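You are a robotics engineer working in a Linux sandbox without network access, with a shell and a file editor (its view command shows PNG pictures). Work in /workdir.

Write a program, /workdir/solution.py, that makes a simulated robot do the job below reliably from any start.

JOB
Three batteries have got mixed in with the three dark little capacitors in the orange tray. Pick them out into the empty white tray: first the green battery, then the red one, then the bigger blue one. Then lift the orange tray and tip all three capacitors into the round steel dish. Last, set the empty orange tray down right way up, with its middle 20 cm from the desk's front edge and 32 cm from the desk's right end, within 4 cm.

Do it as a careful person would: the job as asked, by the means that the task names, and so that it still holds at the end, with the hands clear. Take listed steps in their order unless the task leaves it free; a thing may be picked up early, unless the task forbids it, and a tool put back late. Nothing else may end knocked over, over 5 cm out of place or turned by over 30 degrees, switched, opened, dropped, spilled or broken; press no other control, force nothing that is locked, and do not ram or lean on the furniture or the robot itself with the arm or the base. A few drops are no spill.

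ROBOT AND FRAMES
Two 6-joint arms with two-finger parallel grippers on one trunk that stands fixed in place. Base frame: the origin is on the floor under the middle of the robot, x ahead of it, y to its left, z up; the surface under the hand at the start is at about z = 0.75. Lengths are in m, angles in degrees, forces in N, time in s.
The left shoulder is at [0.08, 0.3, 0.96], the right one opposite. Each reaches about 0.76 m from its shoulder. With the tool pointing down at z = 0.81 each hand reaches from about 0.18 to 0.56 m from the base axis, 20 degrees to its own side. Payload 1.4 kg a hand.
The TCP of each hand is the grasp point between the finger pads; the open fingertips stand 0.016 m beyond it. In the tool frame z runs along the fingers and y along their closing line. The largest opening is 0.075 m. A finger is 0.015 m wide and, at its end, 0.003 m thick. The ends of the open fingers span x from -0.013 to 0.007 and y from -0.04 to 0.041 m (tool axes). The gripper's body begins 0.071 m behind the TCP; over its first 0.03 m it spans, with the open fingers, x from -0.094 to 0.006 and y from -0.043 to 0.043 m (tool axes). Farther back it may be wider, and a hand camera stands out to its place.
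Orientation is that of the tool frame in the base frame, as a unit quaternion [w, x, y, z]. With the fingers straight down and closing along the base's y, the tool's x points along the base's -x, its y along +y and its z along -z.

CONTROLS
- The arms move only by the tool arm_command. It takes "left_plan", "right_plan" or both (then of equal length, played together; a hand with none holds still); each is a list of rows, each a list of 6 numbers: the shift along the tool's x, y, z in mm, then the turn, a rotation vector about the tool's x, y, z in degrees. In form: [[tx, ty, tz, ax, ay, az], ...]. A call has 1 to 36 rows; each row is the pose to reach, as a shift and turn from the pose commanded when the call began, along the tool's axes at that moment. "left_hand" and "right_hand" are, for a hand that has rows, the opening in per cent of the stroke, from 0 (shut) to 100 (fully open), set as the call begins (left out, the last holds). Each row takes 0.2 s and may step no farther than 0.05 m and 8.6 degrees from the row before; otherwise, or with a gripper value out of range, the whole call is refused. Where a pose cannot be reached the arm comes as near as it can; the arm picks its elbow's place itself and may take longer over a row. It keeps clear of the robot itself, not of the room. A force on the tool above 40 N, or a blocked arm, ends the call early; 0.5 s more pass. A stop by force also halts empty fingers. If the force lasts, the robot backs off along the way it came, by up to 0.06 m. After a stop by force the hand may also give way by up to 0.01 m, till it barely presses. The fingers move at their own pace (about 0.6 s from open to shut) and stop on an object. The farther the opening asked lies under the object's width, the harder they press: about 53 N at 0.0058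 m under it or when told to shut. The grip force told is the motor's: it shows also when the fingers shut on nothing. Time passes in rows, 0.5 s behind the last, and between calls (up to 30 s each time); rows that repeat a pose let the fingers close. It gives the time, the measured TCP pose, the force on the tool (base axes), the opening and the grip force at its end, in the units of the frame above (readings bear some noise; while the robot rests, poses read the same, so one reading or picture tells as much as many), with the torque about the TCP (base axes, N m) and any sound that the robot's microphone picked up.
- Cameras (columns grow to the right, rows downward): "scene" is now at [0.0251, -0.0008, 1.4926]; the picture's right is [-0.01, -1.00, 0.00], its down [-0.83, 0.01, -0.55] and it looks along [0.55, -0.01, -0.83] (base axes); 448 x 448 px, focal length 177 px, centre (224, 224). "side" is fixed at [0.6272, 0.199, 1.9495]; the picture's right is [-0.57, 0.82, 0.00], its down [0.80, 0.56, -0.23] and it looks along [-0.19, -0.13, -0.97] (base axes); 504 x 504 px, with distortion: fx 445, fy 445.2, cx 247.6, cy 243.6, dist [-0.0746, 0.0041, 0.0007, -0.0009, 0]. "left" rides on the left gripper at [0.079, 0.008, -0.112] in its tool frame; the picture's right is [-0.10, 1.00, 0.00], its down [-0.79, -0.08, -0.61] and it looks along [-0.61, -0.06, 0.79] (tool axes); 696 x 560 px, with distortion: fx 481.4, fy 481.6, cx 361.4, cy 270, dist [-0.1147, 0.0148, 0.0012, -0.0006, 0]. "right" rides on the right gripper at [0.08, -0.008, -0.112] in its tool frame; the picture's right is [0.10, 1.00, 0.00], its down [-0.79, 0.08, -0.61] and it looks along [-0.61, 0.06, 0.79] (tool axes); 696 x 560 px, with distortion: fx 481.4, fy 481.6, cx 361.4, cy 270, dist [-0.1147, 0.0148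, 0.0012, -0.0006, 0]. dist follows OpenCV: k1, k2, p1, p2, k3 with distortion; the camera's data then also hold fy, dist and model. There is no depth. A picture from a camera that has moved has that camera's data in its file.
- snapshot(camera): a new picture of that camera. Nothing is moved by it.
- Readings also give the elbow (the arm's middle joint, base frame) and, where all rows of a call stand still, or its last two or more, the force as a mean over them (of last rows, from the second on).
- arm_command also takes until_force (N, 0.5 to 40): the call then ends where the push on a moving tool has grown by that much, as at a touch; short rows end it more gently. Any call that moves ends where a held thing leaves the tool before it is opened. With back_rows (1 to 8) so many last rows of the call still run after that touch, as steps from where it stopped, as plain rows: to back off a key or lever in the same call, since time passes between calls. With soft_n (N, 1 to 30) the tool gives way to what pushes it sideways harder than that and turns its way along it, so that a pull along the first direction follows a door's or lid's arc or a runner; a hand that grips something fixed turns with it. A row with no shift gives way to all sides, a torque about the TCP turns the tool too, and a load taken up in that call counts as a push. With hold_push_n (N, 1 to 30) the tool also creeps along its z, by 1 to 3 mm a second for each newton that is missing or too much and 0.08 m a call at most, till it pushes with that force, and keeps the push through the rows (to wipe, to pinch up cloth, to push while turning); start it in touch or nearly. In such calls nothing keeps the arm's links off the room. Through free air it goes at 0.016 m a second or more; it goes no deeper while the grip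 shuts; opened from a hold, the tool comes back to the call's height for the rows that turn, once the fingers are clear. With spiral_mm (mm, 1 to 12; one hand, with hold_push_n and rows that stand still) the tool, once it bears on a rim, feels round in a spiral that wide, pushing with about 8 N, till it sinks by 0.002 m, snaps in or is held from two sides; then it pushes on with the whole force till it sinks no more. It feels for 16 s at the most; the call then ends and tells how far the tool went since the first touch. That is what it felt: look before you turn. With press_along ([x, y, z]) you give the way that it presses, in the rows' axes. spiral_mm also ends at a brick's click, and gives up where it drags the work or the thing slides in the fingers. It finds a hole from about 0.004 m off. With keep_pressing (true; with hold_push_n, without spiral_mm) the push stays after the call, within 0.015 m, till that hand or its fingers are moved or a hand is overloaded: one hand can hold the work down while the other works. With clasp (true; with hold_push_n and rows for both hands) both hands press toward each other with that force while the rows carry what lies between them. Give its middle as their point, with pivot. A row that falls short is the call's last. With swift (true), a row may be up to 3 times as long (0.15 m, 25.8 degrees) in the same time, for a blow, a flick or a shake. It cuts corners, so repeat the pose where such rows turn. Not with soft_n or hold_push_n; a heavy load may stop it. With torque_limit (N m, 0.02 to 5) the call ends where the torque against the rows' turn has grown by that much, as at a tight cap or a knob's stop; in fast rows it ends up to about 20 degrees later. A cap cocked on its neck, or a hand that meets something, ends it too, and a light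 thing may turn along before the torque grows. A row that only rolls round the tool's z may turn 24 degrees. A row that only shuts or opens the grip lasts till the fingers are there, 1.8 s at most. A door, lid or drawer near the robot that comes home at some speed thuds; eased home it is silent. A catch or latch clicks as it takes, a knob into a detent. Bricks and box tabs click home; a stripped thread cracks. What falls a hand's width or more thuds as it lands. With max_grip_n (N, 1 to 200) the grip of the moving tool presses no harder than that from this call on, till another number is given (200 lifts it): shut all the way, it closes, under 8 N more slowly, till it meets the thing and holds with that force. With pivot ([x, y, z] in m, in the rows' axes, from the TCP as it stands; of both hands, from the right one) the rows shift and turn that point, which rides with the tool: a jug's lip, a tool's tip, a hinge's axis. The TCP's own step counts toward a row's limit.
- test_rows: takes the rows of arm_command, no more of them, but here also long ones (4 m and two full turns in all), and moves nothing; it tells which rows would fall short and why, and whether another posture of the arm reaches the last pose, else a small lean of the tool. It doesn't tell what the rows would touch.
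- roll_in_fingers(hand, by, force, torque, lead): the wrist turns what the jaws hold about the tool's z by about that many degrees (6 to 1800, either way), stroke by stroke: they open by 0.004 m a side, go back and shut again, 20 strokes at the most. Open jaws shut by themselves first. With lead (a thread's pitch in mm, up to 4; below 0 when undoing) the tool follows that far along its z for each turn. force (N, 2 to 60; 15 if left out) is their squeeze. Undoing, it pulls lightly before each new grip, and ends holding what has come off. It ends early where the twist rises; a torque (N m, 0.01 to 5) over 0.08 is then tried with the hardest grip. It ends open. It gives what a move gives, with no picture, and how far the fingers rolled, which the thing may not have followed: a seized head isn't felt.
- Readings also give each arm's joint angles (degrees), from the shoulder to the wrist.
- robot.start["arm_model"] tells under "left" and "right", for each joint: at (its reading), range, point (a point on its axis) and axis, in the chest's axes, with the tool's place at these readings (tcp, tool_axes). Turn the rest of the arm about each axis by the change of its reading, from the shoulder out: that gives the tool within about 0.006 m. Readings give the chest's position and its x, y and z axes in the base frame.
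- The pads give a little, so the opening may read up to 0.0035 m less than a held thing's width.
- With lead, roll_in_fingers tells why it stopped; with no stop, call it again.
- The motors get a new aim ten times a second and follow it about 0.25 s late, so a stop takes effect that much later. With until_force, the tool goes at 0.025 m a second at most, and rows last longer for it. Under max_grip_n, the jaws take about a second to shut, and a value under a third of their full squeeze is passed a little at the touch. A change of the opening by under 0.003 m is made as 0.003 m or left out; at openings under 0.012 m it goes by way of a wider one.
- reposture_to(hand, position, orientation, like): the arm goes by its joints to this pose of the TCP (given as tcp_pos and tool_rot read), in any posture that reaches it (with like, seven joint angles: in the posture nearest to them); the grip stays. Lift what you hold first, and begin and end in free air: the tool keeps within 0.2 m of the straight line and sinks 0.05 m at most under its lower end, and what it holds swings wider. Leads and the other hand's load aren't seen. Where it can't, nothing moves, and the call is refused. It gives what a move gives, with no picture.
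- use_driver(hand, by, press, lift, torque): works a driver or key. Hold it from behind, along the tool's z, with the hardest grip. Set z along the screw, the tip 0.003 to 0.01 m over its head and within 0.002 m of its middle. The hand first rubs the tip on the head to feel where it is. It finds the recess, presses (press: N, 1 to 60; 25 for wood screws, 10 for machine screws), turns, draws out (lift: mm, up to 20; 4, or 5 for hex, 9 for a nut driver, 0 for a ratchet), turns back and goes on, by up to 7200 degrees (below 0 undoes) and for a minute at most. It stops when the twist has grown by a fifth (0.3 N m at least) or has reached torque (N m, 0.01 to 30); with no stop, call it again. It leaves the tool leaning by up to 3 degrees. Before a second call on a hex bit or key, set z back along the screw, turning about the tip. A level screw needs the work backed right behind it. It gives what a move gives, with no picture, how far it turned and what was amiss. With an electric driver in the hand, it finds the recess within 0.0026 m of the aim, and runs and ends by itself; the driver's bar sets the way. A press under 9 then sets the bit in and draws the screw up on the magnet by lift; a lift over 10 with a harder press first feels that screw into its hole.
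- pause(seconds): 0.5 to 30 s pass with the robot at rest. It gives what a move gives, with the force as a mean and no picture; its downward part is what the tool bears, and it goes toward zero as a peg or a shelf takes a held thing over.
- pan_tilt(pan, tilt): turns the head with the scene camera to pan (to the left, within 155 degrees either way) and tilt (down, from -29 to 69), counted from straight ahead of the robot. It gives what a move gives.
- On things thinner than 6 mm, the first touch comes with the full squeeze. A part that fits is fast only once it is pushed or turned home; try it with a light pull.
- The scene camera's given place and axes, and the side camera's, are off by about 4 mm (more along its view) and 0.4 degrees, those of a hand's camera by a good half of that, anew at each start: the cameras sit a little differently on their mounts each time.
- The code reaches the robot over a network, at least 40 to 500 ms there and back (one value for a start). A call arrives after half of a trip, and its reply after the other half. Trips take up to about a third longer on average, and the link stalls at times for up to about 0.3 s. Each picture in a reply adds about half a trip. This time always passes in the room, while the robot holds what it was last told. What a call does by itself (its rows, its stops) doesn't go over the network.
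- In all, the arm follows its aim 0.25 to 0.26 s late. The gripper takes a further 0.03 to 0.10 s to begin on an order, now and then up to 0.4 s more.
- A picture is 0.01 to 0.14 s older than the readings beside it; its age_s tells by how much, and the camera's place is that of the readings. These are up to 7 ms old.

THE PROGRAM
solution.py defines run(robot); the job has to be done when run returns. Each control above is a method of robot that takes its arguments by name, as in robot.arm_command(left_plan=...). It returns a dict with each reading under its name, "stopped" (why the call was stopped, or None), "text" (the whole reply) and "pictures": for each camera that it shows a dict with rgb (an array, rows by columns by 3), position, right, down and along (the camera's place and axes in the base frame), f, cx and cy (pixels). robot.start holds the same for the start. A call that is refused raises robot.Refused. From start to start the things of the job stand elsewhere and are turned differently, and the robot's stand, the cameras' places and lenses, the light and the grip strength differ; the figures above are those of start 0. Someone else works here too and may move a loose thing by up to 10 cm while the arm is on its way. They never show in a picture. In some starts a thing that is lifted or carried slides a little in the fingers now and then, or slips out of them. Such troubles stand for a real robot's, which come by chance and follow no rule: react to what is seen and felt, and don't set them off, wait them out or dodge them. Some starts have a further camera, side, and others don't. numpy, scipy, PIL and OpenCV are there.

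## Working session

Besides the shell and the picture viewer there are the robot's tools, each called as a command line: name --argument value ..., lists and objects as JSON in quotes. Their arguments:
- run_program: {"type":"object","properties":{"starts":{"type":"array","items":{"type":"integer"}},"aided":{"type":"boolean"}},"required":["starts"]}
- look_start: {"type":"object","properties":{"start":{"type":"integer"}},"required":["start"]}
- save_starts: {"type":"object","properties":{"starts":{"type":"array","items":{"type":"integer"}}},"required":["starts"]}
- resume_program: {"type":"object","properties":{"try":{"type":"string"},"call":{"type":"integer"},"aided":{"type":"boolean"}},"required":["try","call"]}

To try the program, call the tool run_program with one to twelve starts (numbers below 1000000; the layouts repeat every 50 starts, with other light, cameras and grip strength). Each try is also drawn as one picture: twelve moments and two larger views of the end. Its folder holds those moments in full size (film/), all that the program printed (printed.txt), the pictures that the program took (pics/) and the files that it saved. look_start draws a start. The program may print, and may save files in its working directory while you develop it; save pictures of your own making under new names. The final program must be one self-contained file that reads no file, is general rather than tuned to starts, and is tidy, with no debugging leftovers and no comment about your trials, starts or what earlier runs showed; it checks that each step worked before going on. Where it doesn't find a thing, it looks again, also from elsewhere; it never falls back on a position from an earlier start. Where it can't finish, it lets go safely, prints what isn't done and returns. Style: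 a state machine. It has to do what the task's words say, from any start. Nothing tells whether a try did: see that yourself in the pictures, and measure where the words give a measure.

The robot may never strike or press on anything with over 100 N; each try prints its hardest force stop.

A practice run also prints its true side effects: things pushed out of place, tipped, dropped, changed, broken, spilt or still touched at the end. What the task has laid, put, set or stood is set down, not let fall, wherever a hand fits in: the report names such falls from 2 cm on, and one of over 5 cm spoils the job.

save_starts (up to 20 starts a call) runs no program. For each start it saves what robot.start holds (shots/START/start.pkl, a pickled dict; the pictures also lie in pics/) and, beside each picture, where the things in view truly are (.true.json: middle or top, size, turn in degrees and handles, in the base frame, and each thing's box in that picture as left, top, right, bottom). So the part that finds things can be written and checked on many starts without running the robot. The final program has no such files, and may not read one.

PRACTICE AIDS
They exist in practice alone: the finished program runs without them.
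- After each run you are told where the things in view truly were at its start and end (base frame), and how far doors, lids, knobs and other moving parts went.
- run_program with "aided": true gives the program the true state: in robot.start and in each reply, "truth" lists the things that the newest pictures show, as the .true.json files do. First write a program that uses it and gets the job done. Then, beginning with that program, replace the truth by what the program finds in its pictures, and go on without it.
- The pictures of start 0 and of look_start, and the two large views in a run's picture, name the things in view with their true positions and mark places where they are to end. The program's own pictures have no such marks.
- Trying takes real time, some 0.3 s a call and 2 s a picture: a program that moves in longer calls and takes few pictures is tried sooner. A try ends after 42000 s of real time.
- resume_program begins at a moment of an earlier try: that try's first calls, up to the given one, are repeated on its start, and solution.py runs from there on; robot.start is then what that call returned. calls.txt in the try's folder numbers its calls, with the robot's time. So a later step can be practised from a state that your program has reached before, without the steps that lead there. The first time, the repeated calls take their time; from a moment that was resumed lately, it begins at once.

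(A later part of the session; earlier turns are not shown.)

View /workdir/runs/052_start300/film.png

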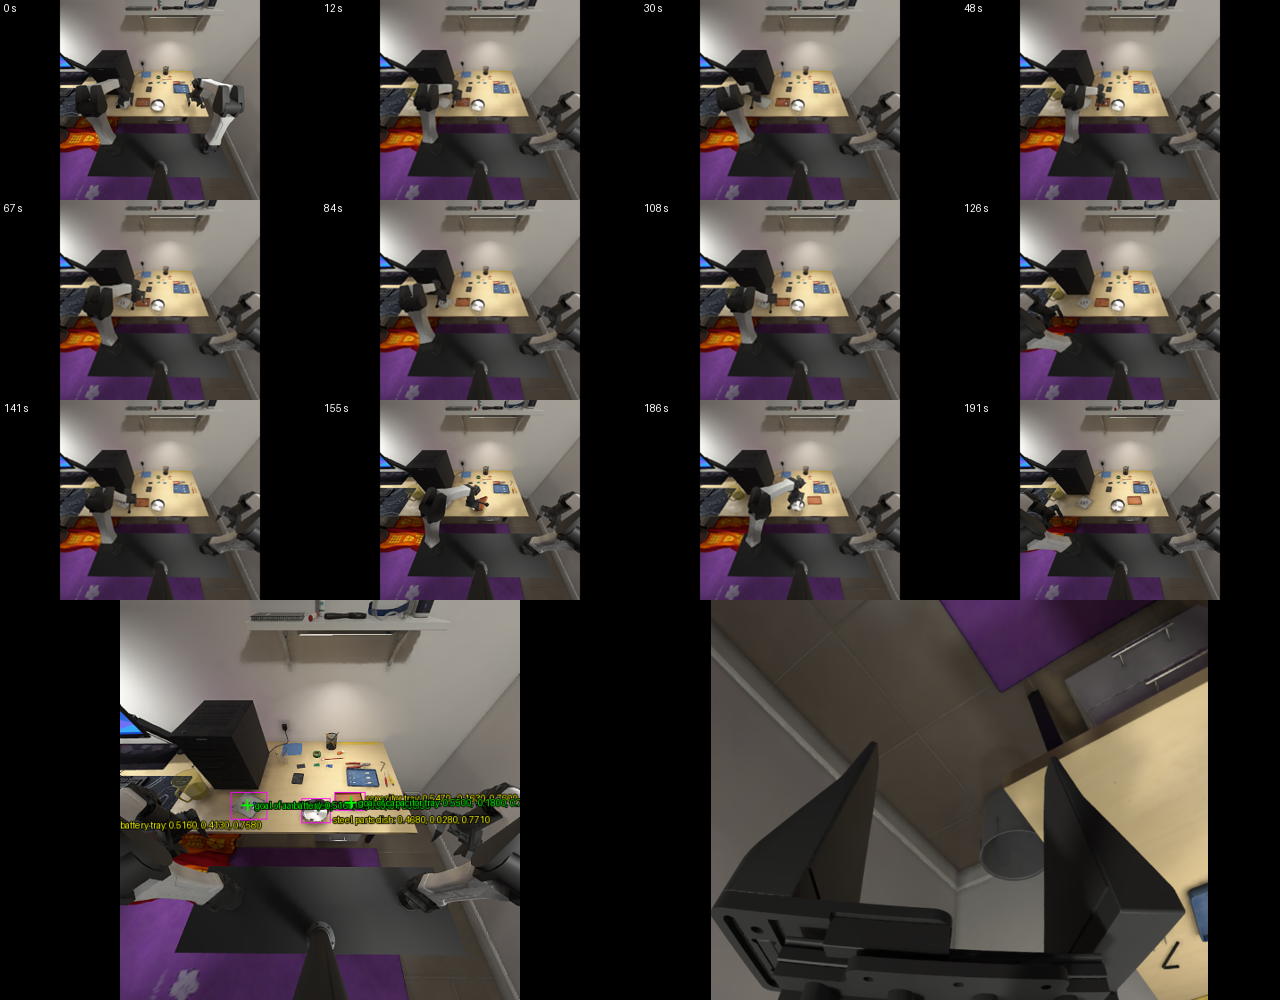

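run_program --starts '[308,309,310,311,312,313,314,315,316,317,318,319]'

```text
start 308: the program ran to its end; ended at 252 s after 138 calls; force stops 0; side effects: none; picture: runs/053_start308/film.png
truly, at the start (base frame, m): small battery middle [0.555, 0.24, 0.759], turned 0.0 degrees; battery tray middle [0.557, 0.422, 0.758], turned -161.0 degrees; small battery middle [0.555, 0.2, 0.759], turned 0.0 degrees; aa battery middle [0.555, 0.16, 0.761], turned 0.0 degrees; capacitor tray middle [0.57, 0.2, 0.76], turned -90.0 degrees; steel parts dish middle [0.492, 0.008, 0.771], turned -108.0 degrees; capacitor middle [0.605, 0.249, 0.759], turned -90.0 degrees; capacitor middle [0.608, 0.209, 0.758], turned -90.0 degrees; capacitor middle [0.605, 0.164, 0.76], turned -90.0 degrees; bare desk strip top [0.53, 0.07, 0.75], turned -90.0 degrees; power resistor middle [0.736, -0.308, 0.758], turned -84.0 degrees; glass fuse middle [0.742, -0.202, 0.757], turned -98.0 degrees; precision screwdriver middle [0.773, -0.421, 0.756], turned -6.0 degrees; case screw middle [0.752, 0.158, 0.756], turned 50.0 degrees; power resistor middle [0.78, -0.31, 0.758], turned -89.0 degrees; parts tray middle [0.785, -0.27, 0.758], turned -92.0 degrees
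truly, at the end (base frame, m): small battery middle [0.551, 0.457, 0.759], turned -4.0 degrees; battery tray middle [0.557, 0.422, 0.758], turned -161.0 degrees; small battery middle [0.552, 0.421, 0.759], turned -4.0 degrees; aa battery middle [0.54, 0.384, 0.761], turned -4.0 degrees; capacitor tray middle [0.591, -0.18, 0.76], turned -88.0 degrees; steel parts dish middle [0.492, 0.008, 0.771], turned -108.0 degrees; capacitor middle [0.489, 0.03, 0.769], turned -179.0 degrees; capacitor middle [0.444, -0.001, 0.768], turned -76.0 degrees; capacitor middle [0.499, 0.046, 0.77], turned 23.0 degrees; bare desk strip top [0.53, 0.07, 0.75], turned -90.0 degrees
The job is done.

start 309: the program ran to its end; ended at 184 s after 106 calls; force stops 0; side effects: none; picture: runs/053_start309/film.png
truly, at the start (base frame, m): small battery middle [0.455, 0.19, 0.759], turned 0.0 degrees; battery tray middle [0.476, 0.402, 0.758], turned 164.0 degrees; small battery middle [0.455, 0.15, 0.759], turned 0.0 degrees; aa battery middle [0.455, 0.11, 0.761], turned 0.0 degrees; capacitor tray middle [0.47, 0.15, 0.76], turned -90.0 degrees; steel parts dish middle [0.512, -0.041, 0.771], turned 94.0 degrees; capacitor middle [0.505, 0.199, 0.759], turned -90.0 degrees; capacitor middle [0.508, 0.159, 0.758], turned -90.0 degrees; capacitor middle [0.505, 0.114, 0.76], turned -90.0 degrees; bare desk strip top [0.43, 0.02, 0.75], turned -90.0 degrees; power resistor middle [0.636, -0.358, 0.758], turned -84.0 degrees; glass fuse middle [0.642, -0.252, 0.757], turned -98.0 degrees; power resistor middle [0.68, -0.36, 0.758], turned -89.0 degrees; blown fuse middle [0.682, -0.254, 0.757], turned -88.0 degrees; parts tray middle [0.685, -0.32, 0.758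], turned -92.0 degrees; precision screwdriver middle [0.673, -0.471, 0.756], turned -6.0 degrees
truly, at the end (base frame, m): small battery middle [0.473, 0.433, 0.759], turned 2.0 degrees; battery tray middle [0.478, 0.403, 0.758], turned 163.0 degrees; small battery middle [0.472, 0.403, 0.759], turned 2.0 degrees; aa battery middle [0.47, 0.369, 0.761], turned -178.0 degrees; capacitor tray middle [0.485, -0.216, 0.76], turned -89.0 degrees; steel parts dish middle [0.512, -0.041, 0.771], turned 94.0 degrees; capacitor middle [0.498, -0.002, 0.769], turned -157.0 degrees; capacitor middle [0.499, -0.032, 0.768], turned -23.0 degrees; capacitor middle [0.539, 0.003, 0.77], turned -28.0 degrees; bare desk strip top [0.43, 0.02, 0.75], turned -90.0 degrees; plastic jug middle [0.534, 0.687, 0.818], turned -10.0 degrees; computer power button middle [0.605, 0.547, 1.121], slid to -0.0 (shut 0.0, open 0.002)
truly, parts that move: computer power button slides from 0 (shut) to 2 (open) mm: -0 at the start, -0 to -0 on the way, -0 at the end
The job is done.

start 310: the program ran to its end; ended at 209 s after 125 calls; force stops 0; side effects: none; picture: runs/053_start310/film.png
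truly, at the start (base frame, m): small battery middle [0.505, 0.19, 0.759], turned 0.0 degrees; battery tray middle [0.512, 0.426, 0.758], turned -148.0 degrees; small battery middle [0.505, 0.15, 0.759], turned 0.0 degrees; aa battery middle [0.505, 0.11, 0.761], turned 0.0 degrees; capacitor tray middle [0.52, 0.15, 0.76], turned -90.0 degrees; steel parts dish middle [0.459, -0.035, 0.771], turned 10.0 degrees; capacitor middle [0.555, 0.199, 0.759], turned -90.0 degrees; capacitor middle [0.558, 0.159, 0.758], turned -90.0 degrees; capacitor middle [0.555, 0.114, 0.76], turned -90.0 degrees; bare desk strip top [0.48, 0.02, 0.75], turned -90.0 degrees; power resistor middle [0.686, -0.358, 0.758], turned -84.0 degrees; glass fuse middle [0.692, -0.252, 0.757], turned -98.0 degrees; power resistor middle [0.73, -0.36, 0.758], turned -89.0 degrees; blown fuse middle [0.732, -0.254, 0.757], turned -88.0 degrees; parts tray middle [0.735, -0.32, 0.758], turned -92.0 degrees; precision screwdriver middle [0.723, -0.471, 0.756], turned -6.0 degrees
truly, at the end (base frame, m): small battery middle [0.505, 0.462, 0.759], turned 1.0 degrees; battery tray middle [0.512, 0.426, 0.758], turned -148.0 degrees; small battery middle [0.498, 0.427, 0.759], turned 1.0 degrees; aa battery middle [0.494, 0.395, 0.761], turned 1.0 degrees; capacitor tray middle [0.557, -0.243, 0.76], turned -90.0 degrees; steel parts dish middle [0.459, -0.035, 0.771], turned 10.0 degrees; capacitor middle [0.425, 0.004, 0.783], turned 17.0 degrees; capacitor middle [0.479, 0.011, 0.768], turned 6.0 degrees; capacitor middle [0.461, -0.019, 0.77], turned 28.0 degrees; bare desk strip top [0.48, 0.02, 0.75], turned -90.0 degrees
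The job is done.

start 311: the program ran to its end; ended at 201 s after 136 calls; force stops 0; side effects: none; picture: runs/053_start311/film.png
truly, at the start (base frame, m): small battery middle [0.505, 0.19, 0.759], turned 0.0 degrees; battery tray middle [0.503, 0.352, 0.758], turned 112.0 degrees; small battery middle [0.505, 0.15, 0.759], turned 0.0 degrees; aa battery middle [0.505, 0.11, 0.761], turned 0.0 degrees; capacitor tray middle [0.52, 0.15, 0.76], turned -90.0 degrees; steel parts dish middle [0.444, -0.041, 0.771], turned -87.0 degrees; capacitor middle [0.555, 0.199, 0.759], turned -90.0 degrees; capacitor middle [0.555, 0.114, 0.76], turned -90.0 degrees; bare desk strip top [0.48, 0.02, 0.75], turned -90.0 degrees; power resistor middle [0.686, -0.358, 0.758], turned -84.0 degrees; glass fuse middle [0.692, -0.252, 0.757], turned -98.0 degrees; power resistor middle [0.73, -0.36, 0.758], turned -89.0 degrees; blown fuse middle [0.732, -0.254, 0.757], turned -88.0 degrees; parts tray middle [0.735, -0.32, 0.758], turned -92.0 degrees; precision screwdriver middle [0.723, -0.471, 0.756], turned -6.0 degrees; case screw middle [0.702, 0.108, 0.756], turned 50.0 degrees
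truly, at the end (base frame, m): small battery middle [0.505, 0.386, 0.759], turned 4.0 degrees; battery tray middle [0.503, 0.352, 0.758], turned 112.0 degrees; small battery middle [0.499, 0.353, 0.759], turned 3.0 degrees; aa battery middle [0.499, 0.32, 0.761], turned 3.0 degrees; capacitor tray middle [0.552, -0.235, 0.76], turned -76.0 degrees; steel parts dish middle [0.453, -0.049, 0.771], turned -92.0 degrees; capacitor middle [0.441, -0.046, 0.769], turned 168.0 degrees; capacitor middle [0.499, -0.065, 0.768], turned -162.0 degrees; capacitor middle [0.479, -0.042, 0.77], turned -18.0 degrees; bare desk strip top [0.48, 0.02, 0.75], turned -90.0 degrees
truly, parts that move: computer power button slides from 0 (shut) to 2 (open) mm: -0 at the start, -0 to -0 on the way, -0 at the end
The job is done.

start 312: the program ran to its end; ended at 172 s after 106 calls; force stops 0; side effects: none; picture: runs/053_start312/film.png
truly, at the start (base frame, m): small battery middle [0.455, 0.24, 0.759], turned 0.0 degrees; battery tray middle [0.452, 0.475, 0.758], turned 83.0 degrees; small battery middle [0.455, 0.2, 0.759], turned 0.0 degrees; aa battery middle [0.455, 0.16, 0.761], turned 0.0 degrees; capacitor tray middle [0.47, 0.2, 0.76], turned -90.0 degrees; steel parts dish middle [0.418, 0.018, 0.771], turned -171.0 degrees; capacitor middle [0.505, 0.249, 0.759], turned -90.0 degrees; capacitor middle [0.508, 0.209, 0.758], turned -90.0 degrees; capacitor middle [0.505, 0.164, 0.76], turned -90.0 degrees; bare desk strip top [0.43, 0.07, 0.75], turned -90.0 degrees; power resistor middle [0.636, -0.308, 0.758], turned -84.0 degrees; glass fuse middle [0.642, -0.202, 0.757], turned -98.0 degrees; precision screwdriver middle [0.673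, -0.421, 0.756], turned -6.0 degrees; power resistor middle [0.68, -0.31, 0.758], turned -89.0 degrees; parts tray middle [0.685, -0.27, 0.758], turned -92.0 degrees; blown fuse middle [0.682, -0.204, 0.757], turned -88.0 degrees
truly, at the end (base frame, m): small battery middle [0.447, 0.507, 0.759], turned 1.0 degrees; battery tray middle [0.452, 0.475, 0.758], turned 83.0 degrees; small battery middle [0.447, 0.475, 0.759], turned 1.0 degrees; aa battery middle [0.442, 0.442, 0.761], turned 2.0 degrees; capacitor tray middle [0.5, -0.183, 0.76], turned -90.0 degrees; steel parts dish middle [0.418, 0.018, 0.771], turned -171.0 degrees; capacitor middle [0.419, 0.038, 0.769], turned 127.0 degrees; capacitor middle [0.364, 0.012, 0.768], turned -63.0 degrees; capacitor middle [0.449, 0.047, 0.77], turned -23.0 degrees; bare desk strip top [0.43, 0.07, 0.75], turned -90.0 degrees; plastic jug middle [0.534, 0.737, 0.818], turned -10.0 degrees
The job is done.

start 313: the program ran to its end; ended at 210 s after 132 calls; force stops 0; side effects: none; picture: runs/053_start313/film.png
truly, at the start (base frame, m): small battery middle [0.505, 0.24, 0.759], turned 0.0 degrees; battery tray middle [0.525, 0.427, 0.758], turned -174.0 degrees; small battery middle [0.505, 0.2, 0.759], turned 0.0 degrees; aa battery middle [0.505, 0.16, 0.761], turned 0.0 degrees; capacitor tray middle [0.52, 0.2, 0.76], turned -90.0 degrees; steel parts dish middle [0.522, 0.0, 0.771], turned -88.0 degrees; capacitor middle [0.555, 0.249, 0.759], turned -90.0 degrees; capacitor middle [0.558, 0.209, 0.758], turned -90.0 degrees; capacitor middle [0.555, 0.164, 0.76], turned -90.0 degrees; bare desk strip top [0.48, 0.07, 0.75], turned -90.0 degrees; power resistor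 middle [0.686, -0.308, 0.758], turned -84.0 degrees; glass fuse middle [0.692, -0.202, 0.757], turned -98.0 degrees; precision screwdriver middle [0.723, -0.421, 0.756], turned -6.0 degrees; power resistor middle [0.73, -0.31, 0.758], turned -89.0 degrees; parts tray middle [0.735, -0.27, 0.758], turned -92.0 degrees; blown fuse middle [0.732, -0.204, 0.757], turned -88.0 degrees
truly, at the end (base frame, m): small battery middle [0.524, 0.459, 0.759], turned 1.0 degrees; battery tray middle [0.525, 0.427, 0.758], turned -174.0 degrees; small battery middle [0.525, 0.421, 0.759], turned 1.0 degrees; aa battery middle [0.514, 0.381, 0.761], turned 1.0 degrees; capacitor tray middle [0.545, -0.198, 0.76], turned 86.0 degrees; steel parts dish middle [0.522, -0.006, 0.771], turned -80.0 degrees; capacitor middle [0.501, 0.045, 0.769], turned -149.0 degrees; capacitor middle [0.483, -0.016, 0.768], turned -17.0 degrees; capacitor middle [0.557, -0.003, 0.77], turned -22.0 degrees; bare desk strip top [0.48, 0.07, 0.75], turned -90.0 degrees
The job is done.

start 314: the program ran to its end; ended at 244 s after 138 calls; force stops 0; side effects: none; picture: runs/053_start314/film.png
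truly, at the start (base frame, m): small battery middle [0.505, 0.19, 0.759], turned 0.0 degrees; battery tray middle [0.511, 0.413, 0.758], turned -57.0 degrees; small battery middle [0.505, 0.15, 0.759], turned 0.0 degrees; aa battery middle [0.505, 0.11, 0.761], turned 0.0 degrees; capacitor tray middle [0.52, 0.15, 0.76], turned -90.0 degrees; steel parts dish middle [0.438, -0.043, 0.771], turned 96.0 degrees; capacitor middle [0.555, 0.199, 0.759], turned -90.0 degrees; capacitor middle [0.555, 0.114, 0.76], turned -90.0 degrees; bare desk strip top [0.48, 0.02, 0.75], turned -90.0 degrees; power resistor middle [0.686, -0.358, 0.758], turned -84.0 degrees; glass fuse middle [0.692, -0.252, 0.757], turned -98.0 degrees; power resistor middle [0.73, -0.36, 0.758], turned -89.0 degrees; blown fuse middle [0.732, -0.254, 0.757], turned -88.0 degrees; parts tray middle [0.735, -0.32, 0.758], turned -92.0 degrees; precision screwdriver middle [0.723, -0.471, 0.756], turned -6.0 degrees; case screw middle [0.702, 0.108, 0.756], turned 50.0 degrees
truly, at the end (base frame, m): small battery middle [0.494, 0.436, 0.759], turned 2.0 degrees; battery tray middle [0.512, 0.413, 0.758], turned -57.0 degrees; small battery middle [0.507, 0.403, 0.759], turned 2.0 degrees; aa battery middle [0.501, 0.369, 0.761], turned 2.0 degrees; capacitor tray middle [0.554, -0.228, 0.76], turned -75.0 degrees; steel parts dish middle [0.438, -0.043, 0.771], turned 96.0 degrees; capacitor middle [0.476, -0.054, 0.769], turned 174.0 degrees; capacitor middle [0.436, 0.0, 0.768], turned -97.0 degrees; capacitor middle [0.473, -0.021, 0.77], turned -24.0 degrees; bare desk strip top [0.48, 0.02, 0.75], turned -90.0 degrees
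truly, parts that move: computer power button slides from 0 (shut) to 2 (open) mm: -0 at the start, -0 to -0 on the way, -0 at the end
The job is done.

start 315: the program ran to its end; ended at 197 s after 129 calls; force stops 0; side effects: none; picture: runs/053_start315/film.png
truly, at the start (base frame, m): small battery middle [0.455, 0.19, 0.759], turned 0.0 degrees; battery tray middle [0.457, 0.392, 0.758], turned 155.0 degrees; small battery middle [0.455, 0.15, 0.759], turned 0.0 degrees; aa battery middle [0.455, 0.11, 0.761], turned 0.0 degrees; capacitor tray middle [0.47, 0.15, 0.76], turned -90.0 degrees; steel parts dish middle [0.47, -0.037, 0.771], turned -165.0 degrees; capacitor middle [0.505, 0.199, 0.759], turned -90.0 degrees; capacitor middle [0.508, 0.159, 0.758], turned -90.0 degrees; capacitor middle [0.505, 0.114, 0.76], turned -90.0 degrees; bare desk strip top [0.43, 0.02, 0.75], turned -90.0 degrees; power resistor middle [0.636, -0.358, 0.758], turned -84.0 degrees; glass fuse middle [0.642, -0.252, 0.757], turned -98.0 degrees; power resistor middle [0.68, -0.36, 0.758], turned -89.0 degrees; blown fuse middle [0.682, -0.254, 0.757], turned -88.0 degrees; parts tray middle [0.685, -0.32, 0.758], turned -92.0 degrees; precision screwdriver middle [0.673, -0.471, 0.756], turned -6.0 degrees
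truly, at the end (base frame, m): small battery middle [0.454, 0.422, 0.759], turned 0.0 degrees; battery tray middle [0.457, 0.392, 0.758], turned 155.0 degrees; small battery middle [0.454, 0.389, 0.759], turned 0.0 degrees; aa battery middle [0.443, 0.357, 0.761], turned 0.0 degrees; capacitor tray middle [0.5, -0.248, 0.76], turned -94.0 degrees; steel parts dish middle [0.47, -0.037, 0.771], turned -165.0 degrees; capacitor middle [0.461, -0.016, 0.769], turned 127.0 degrees; capacitor middle [0.451, -0.068, 0.768], turned 48.0 degrees; capacitor middle [0.471, -0.009, 0.77], turned -37.0 degrees; bare desk strip top [0.43, 0.02, 0.75], turned -90.0 degrees; plastic jug middle [0.534, 0.687, 0.818], turned -10.0 degrees
The job is done.

start 316: the program ran to its end; ended at 261 s after 158 calls; force stops 0; side effects: none; picture: runs/053_start316/film.png
truly, at the start (base frame, m): small battery middle [0.505, 0.19, 0.759], turned 0.0 degrees; battery tray middle [0.503, 0.348, 0.758], turned 121.0 degrees; small battery middle [0.505, 0.15, 0.759], turned 0.0 degrees; aa battery middle [0.505, 0.11, 0.761], turned 0.0 degrees; capacitor tray middle [0.52, 0.15, 0.76], turned -90.0 degrees; steel parts dish middle [0.466, -0.028, 0.771], turned -83.0 degrees; capacitor middle [0.555, 0.199, 0.759], turned -90.0 degrees; capacitor middle [0.558, 0.159, 0.758], turned -90.0 degrees; capacitor middle [0.555, 0.114, 0.76], turned -90.0 degrees; bare desk strip top [0.48, 0.02, 0.75], turned -90.0 degrees; power resistor middle [0.686, -0.358, 0.758], turned -84.0 degrees; glass fuse middle [0.692, -0.252, 0.757], turned -98.0 degrees; power resistor middle [0.73, -0.36, 0.758], turned -89.0 degrees; blown fuse middle [0.732, -0.254, 0.757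], turned -88.0 degrees; parts tray middle [0.735, -0.32, 0.758], turned -92.0 degrees; precision screwdriver middle [0.723, -0.471, 0.756], turned -6.0 degrees
truly, at the end (base frame, m): small battery middle [0.506, 0.382, 0.759], turned 1.0 degrees; battery tray middle [0.503, 0.348, 0.758], turned 121.0 degrees; small battery middle [0.499, 0.346, 0.759], turned 1.0 degrees; aa battery middle [0.493, 0.313, 0.761], turned 1.0 degrees; capacitor tray middle [0.544, -0.223, 0.76], turned -88.0 degrees; steel parts dish middle [0.466, -0.028, 0.771], turned -83.0 degrees; capacitor middle [0.446, -0.014, 0.769], turned -174.0 degrees; capacitor middle [0.453, -0.038, 0.768], turned 85.0 degrees; capacitor middle [0.497, -0.03, 0.77], turned -21.0 degrees; bare desk strip top [0.48, 0.02, 0.75], turned -90.0 degrees
Trouble: the right arm was stopped in row 5 (right hand): the held thing left the tool; the commanded pose is now the measured one
The job is done.

start 317: the program ran to its end; ended at 163 s after 111 calls; force stops 0; side effects: none; picture: runs/053_start317/film.png
truly, at the start (base frame, m): small battery middle [0.455, 0.19, 0.759], turned 0.0 degrees; battery tray middle [0.47, 0.343, 0.758], turned 174.0 degrees; small battery middle [0.455, 0.15, 0.759], turned 0.0 degrees; aa battery middle [0.455, 0.11, 0.761], turned 0.0 degrees; capacitor tray middle [0.47, 0.15, 0.76], turned -90.0 degrees; steel parts dish middle [0.42, -0.041, 0.771], turned 22.0 degrees; capacitor middle [0.505, 0.199, 0.759], turned -90.0 degrees; capacitor middle [0.508, 0.159, 0.758], turned -90.0 degrees; capacitor middle [0.505, 0.114, 0.76], turned -90.0 degrees; bare desk strip top [0.43, 0.02, 0.75], turned -90.0 degrees; power resistor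 middle [0.636, -0.358, 0.758], turned -84.0 degrees; glass fuse middle [0.642, -0.252, 0.757], turned -98.0 degrees; blown fuse middle [0.682, -0.254, 0.757], turned -88.0 degrees; power resistor middle [0.68, -0.36, 0.758], turned -89.0 degrees; parts tray middle [0.685, -0.32, 0.758], turned -92.0 degrees; precision screwdriver middle [0.673, -0.471, 0.756], turned -6.0 degrees
truly, at the end (base frame, m): small battery middle [0.468, 0.376, 0.759], turned -1.0 degrees; battery tray middle [0.471, 0.343, 0.758], turned 174.0 degrees; small battery middle [0.467, 0.34, 0.759], turned -1.0 degrees; aa battery middle [0.463, 0.304, 0.761], turned 180.0 degrees; capacitor tray middle [0.477, -0.212, 0.76], turned -90.0 degrees; steel parts dish middle [0.419, -0.039, 0.771], turned 21.0 degrees; capacitor middle [0.44, -0.049, 0.769], turned 176.0 degrees; capacitor middle [0.404, 0.005, 0.768], turned -37.0 degrees; capacitor middle [0.43, 0.008, 0.77], turned -13.0 degrees; bare desk strip top [0.43, 0.02, 0.75], turned -90.0 degrees; plastic jug middle [0.534, 0.687, 0.818], turned -10.0 degrees
The job is done.

start 318: the program ran to its end; ended at 225 s after 128 calls; force stops 0; side effects: none; picture: runs/053_start318/film.png
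truly, at the start (base frame, m): small battery middle [0.555, 0.19, 0.759], turned 0.0 degrees; battery tray middle [0.552, 0.404, 0.758], turned 61.0 degrees; small battery middle [0.555, 0.15, 0.759], turned 0.0 degrees; aa battery middle [0.555, 0.11, 0.761], turned 0.0 degrees; capacitor tray middle [0.57, 0.15, 0.76], turned -90.0 degrees; steel parts dish middle [0.558, -0.024, 0.771], turned -177.0 degrees; capacitor middle [0.605, 0.199, 0.759], turned -90.0 degrees; capacitor middle [0.605, 0.114, 0.76], turned -90.0 degrees; bare desk strip top [0.53, 0.02, 0.75], turned -90.0 degrees; power resistor middle [0.736, -0.358, 0.758], turned -84.0 degrees; glass fuse middle [0.742, -0.252, 0.757], turned -98.0 degrees; power resistor middle [0.78, -0.36, 0.758], turned -89.0 degrees; blown fuse middle [0.782, -0.254, 0.757], turned -88.0 degrees; parts tray middle [0.785, -0.32, 0.758], turned -92.0 degrees; precision screwdriver middle [0.773, -0.471, 0.756], turned -6.0 degrees; case screw middle [0.752, 0.108, 0.756], turned 50.0 degrees
truly, at the end (base frame, m): small battery middle [0.548, 0.438, 0.759], turned -2.0 degrees; battery tray middle [0.552, 0.404, 0.758], turned 61.0 degrees; small battery middle [0.544, 0.402, 0.759], turned -2.0 degrees; aa battery middle [0.55, 0.371, 0.761], turned -2.0 degrees; capacitor tray middle [0.613, -0.224, 0.76], turned -89.0 degrees; steel parts dish middle [0.558, -0.024, 0.771], turned -177.0 degrees; capacitor middle [0.573, -0.053, 0.769], turned 178.0 degrees; capacitor middle [0.508, 0.007, 0.777], turned -14.0 degrees; capacitor middle [0.566, -0.006, 0.77], turned 102.0 degrees; bare desk strip top [0.53, 0.02, 0.75], turned -90.0 degrees
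truly, parts that move: computer power button slides from 0 (shut) to 2 (open) mm: -0 at the start, -0 to -0 on the way, -0 at the end
The job is done.

start 319: the program ran to its end; ended at 257 s after 142 calls; force stops 0; side effects: none; picture: runs/053_start319/film.png
truly, at the start (base frame, m): small battery middle [0.505, 0.19, 0.759], turned 0.0 degrees; battery tray middle [0.505, 0.325, 0.758], turned 99.0 degrees; small battery middle [0.505, 0.15, 0.759], turned 0.0 degrees; aa battery middle [0.505, 0.11, 0.761], turned 0.0 degrees; capacitor tray middle [0.52, 0.15, 0.76], turned -90.0 degrees; steel parts dish middle [0.445, -0.057, 0.771], turned 86.0 degrees; capacitor middle [0.555, 0.199, 0.759], turned -90.0 degrees; capacitor middle [0.555, 0.114, 0.76], turned -90.0 degrees; bare desk strip top [0.48, 0.02, 0.75], turned -90.0 degrees; power resistor middle [0.686, -0.358, 0.758], turned -84.0 degrees; glass fuse middle [0.692, -0.252, 0.757], turned -98.0 degrees; power resistor middle [0.73, -0.36, 0.758], turned -89.0 degrees; blown fuse middle [0.732, -0.254, 0.757], turned -88.0 degrees; parts tray middle [0.735, -0.32, 0.758], turned -92.0 degrees; precision screwdriver middle [0.723, -0.471, 0.756], turned -6.0 degrees; case screw middle [0.702, 0.108, 0.756], turned 50.0 degrees
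truly, at the end (base frame, m): small battery middle [0.505, 0.358, 0.759], turned -1.0 degrees; battery tray middle [0.505, 0.325, 0.758], turned 99.0 degrees; small battery middle [0.502, 0.325, 0.759], turned -1.0 degrees; aa battery middle [0.496, 0.294, 0.761], turned -1.0 degrees; capacitor tray middle [0.565, -0.237, 0.76], turned -75.0 degrees; steel parts dish middle [0.445, -0.057, 0.771], turned 86.0 degrees; capacitor middle [0.409, -0.022, 0.783], turned 81.0 degrees; capacitor middle [0.426, -0.019, 0.768], turned -124.0 degrees; capacitor middle [0.473, -0.061, 0.77], turned -10.0 degrees; bare desk strip top [0.48, 0.02, 0.75], turned -90.0 degrees
The job is done.
```

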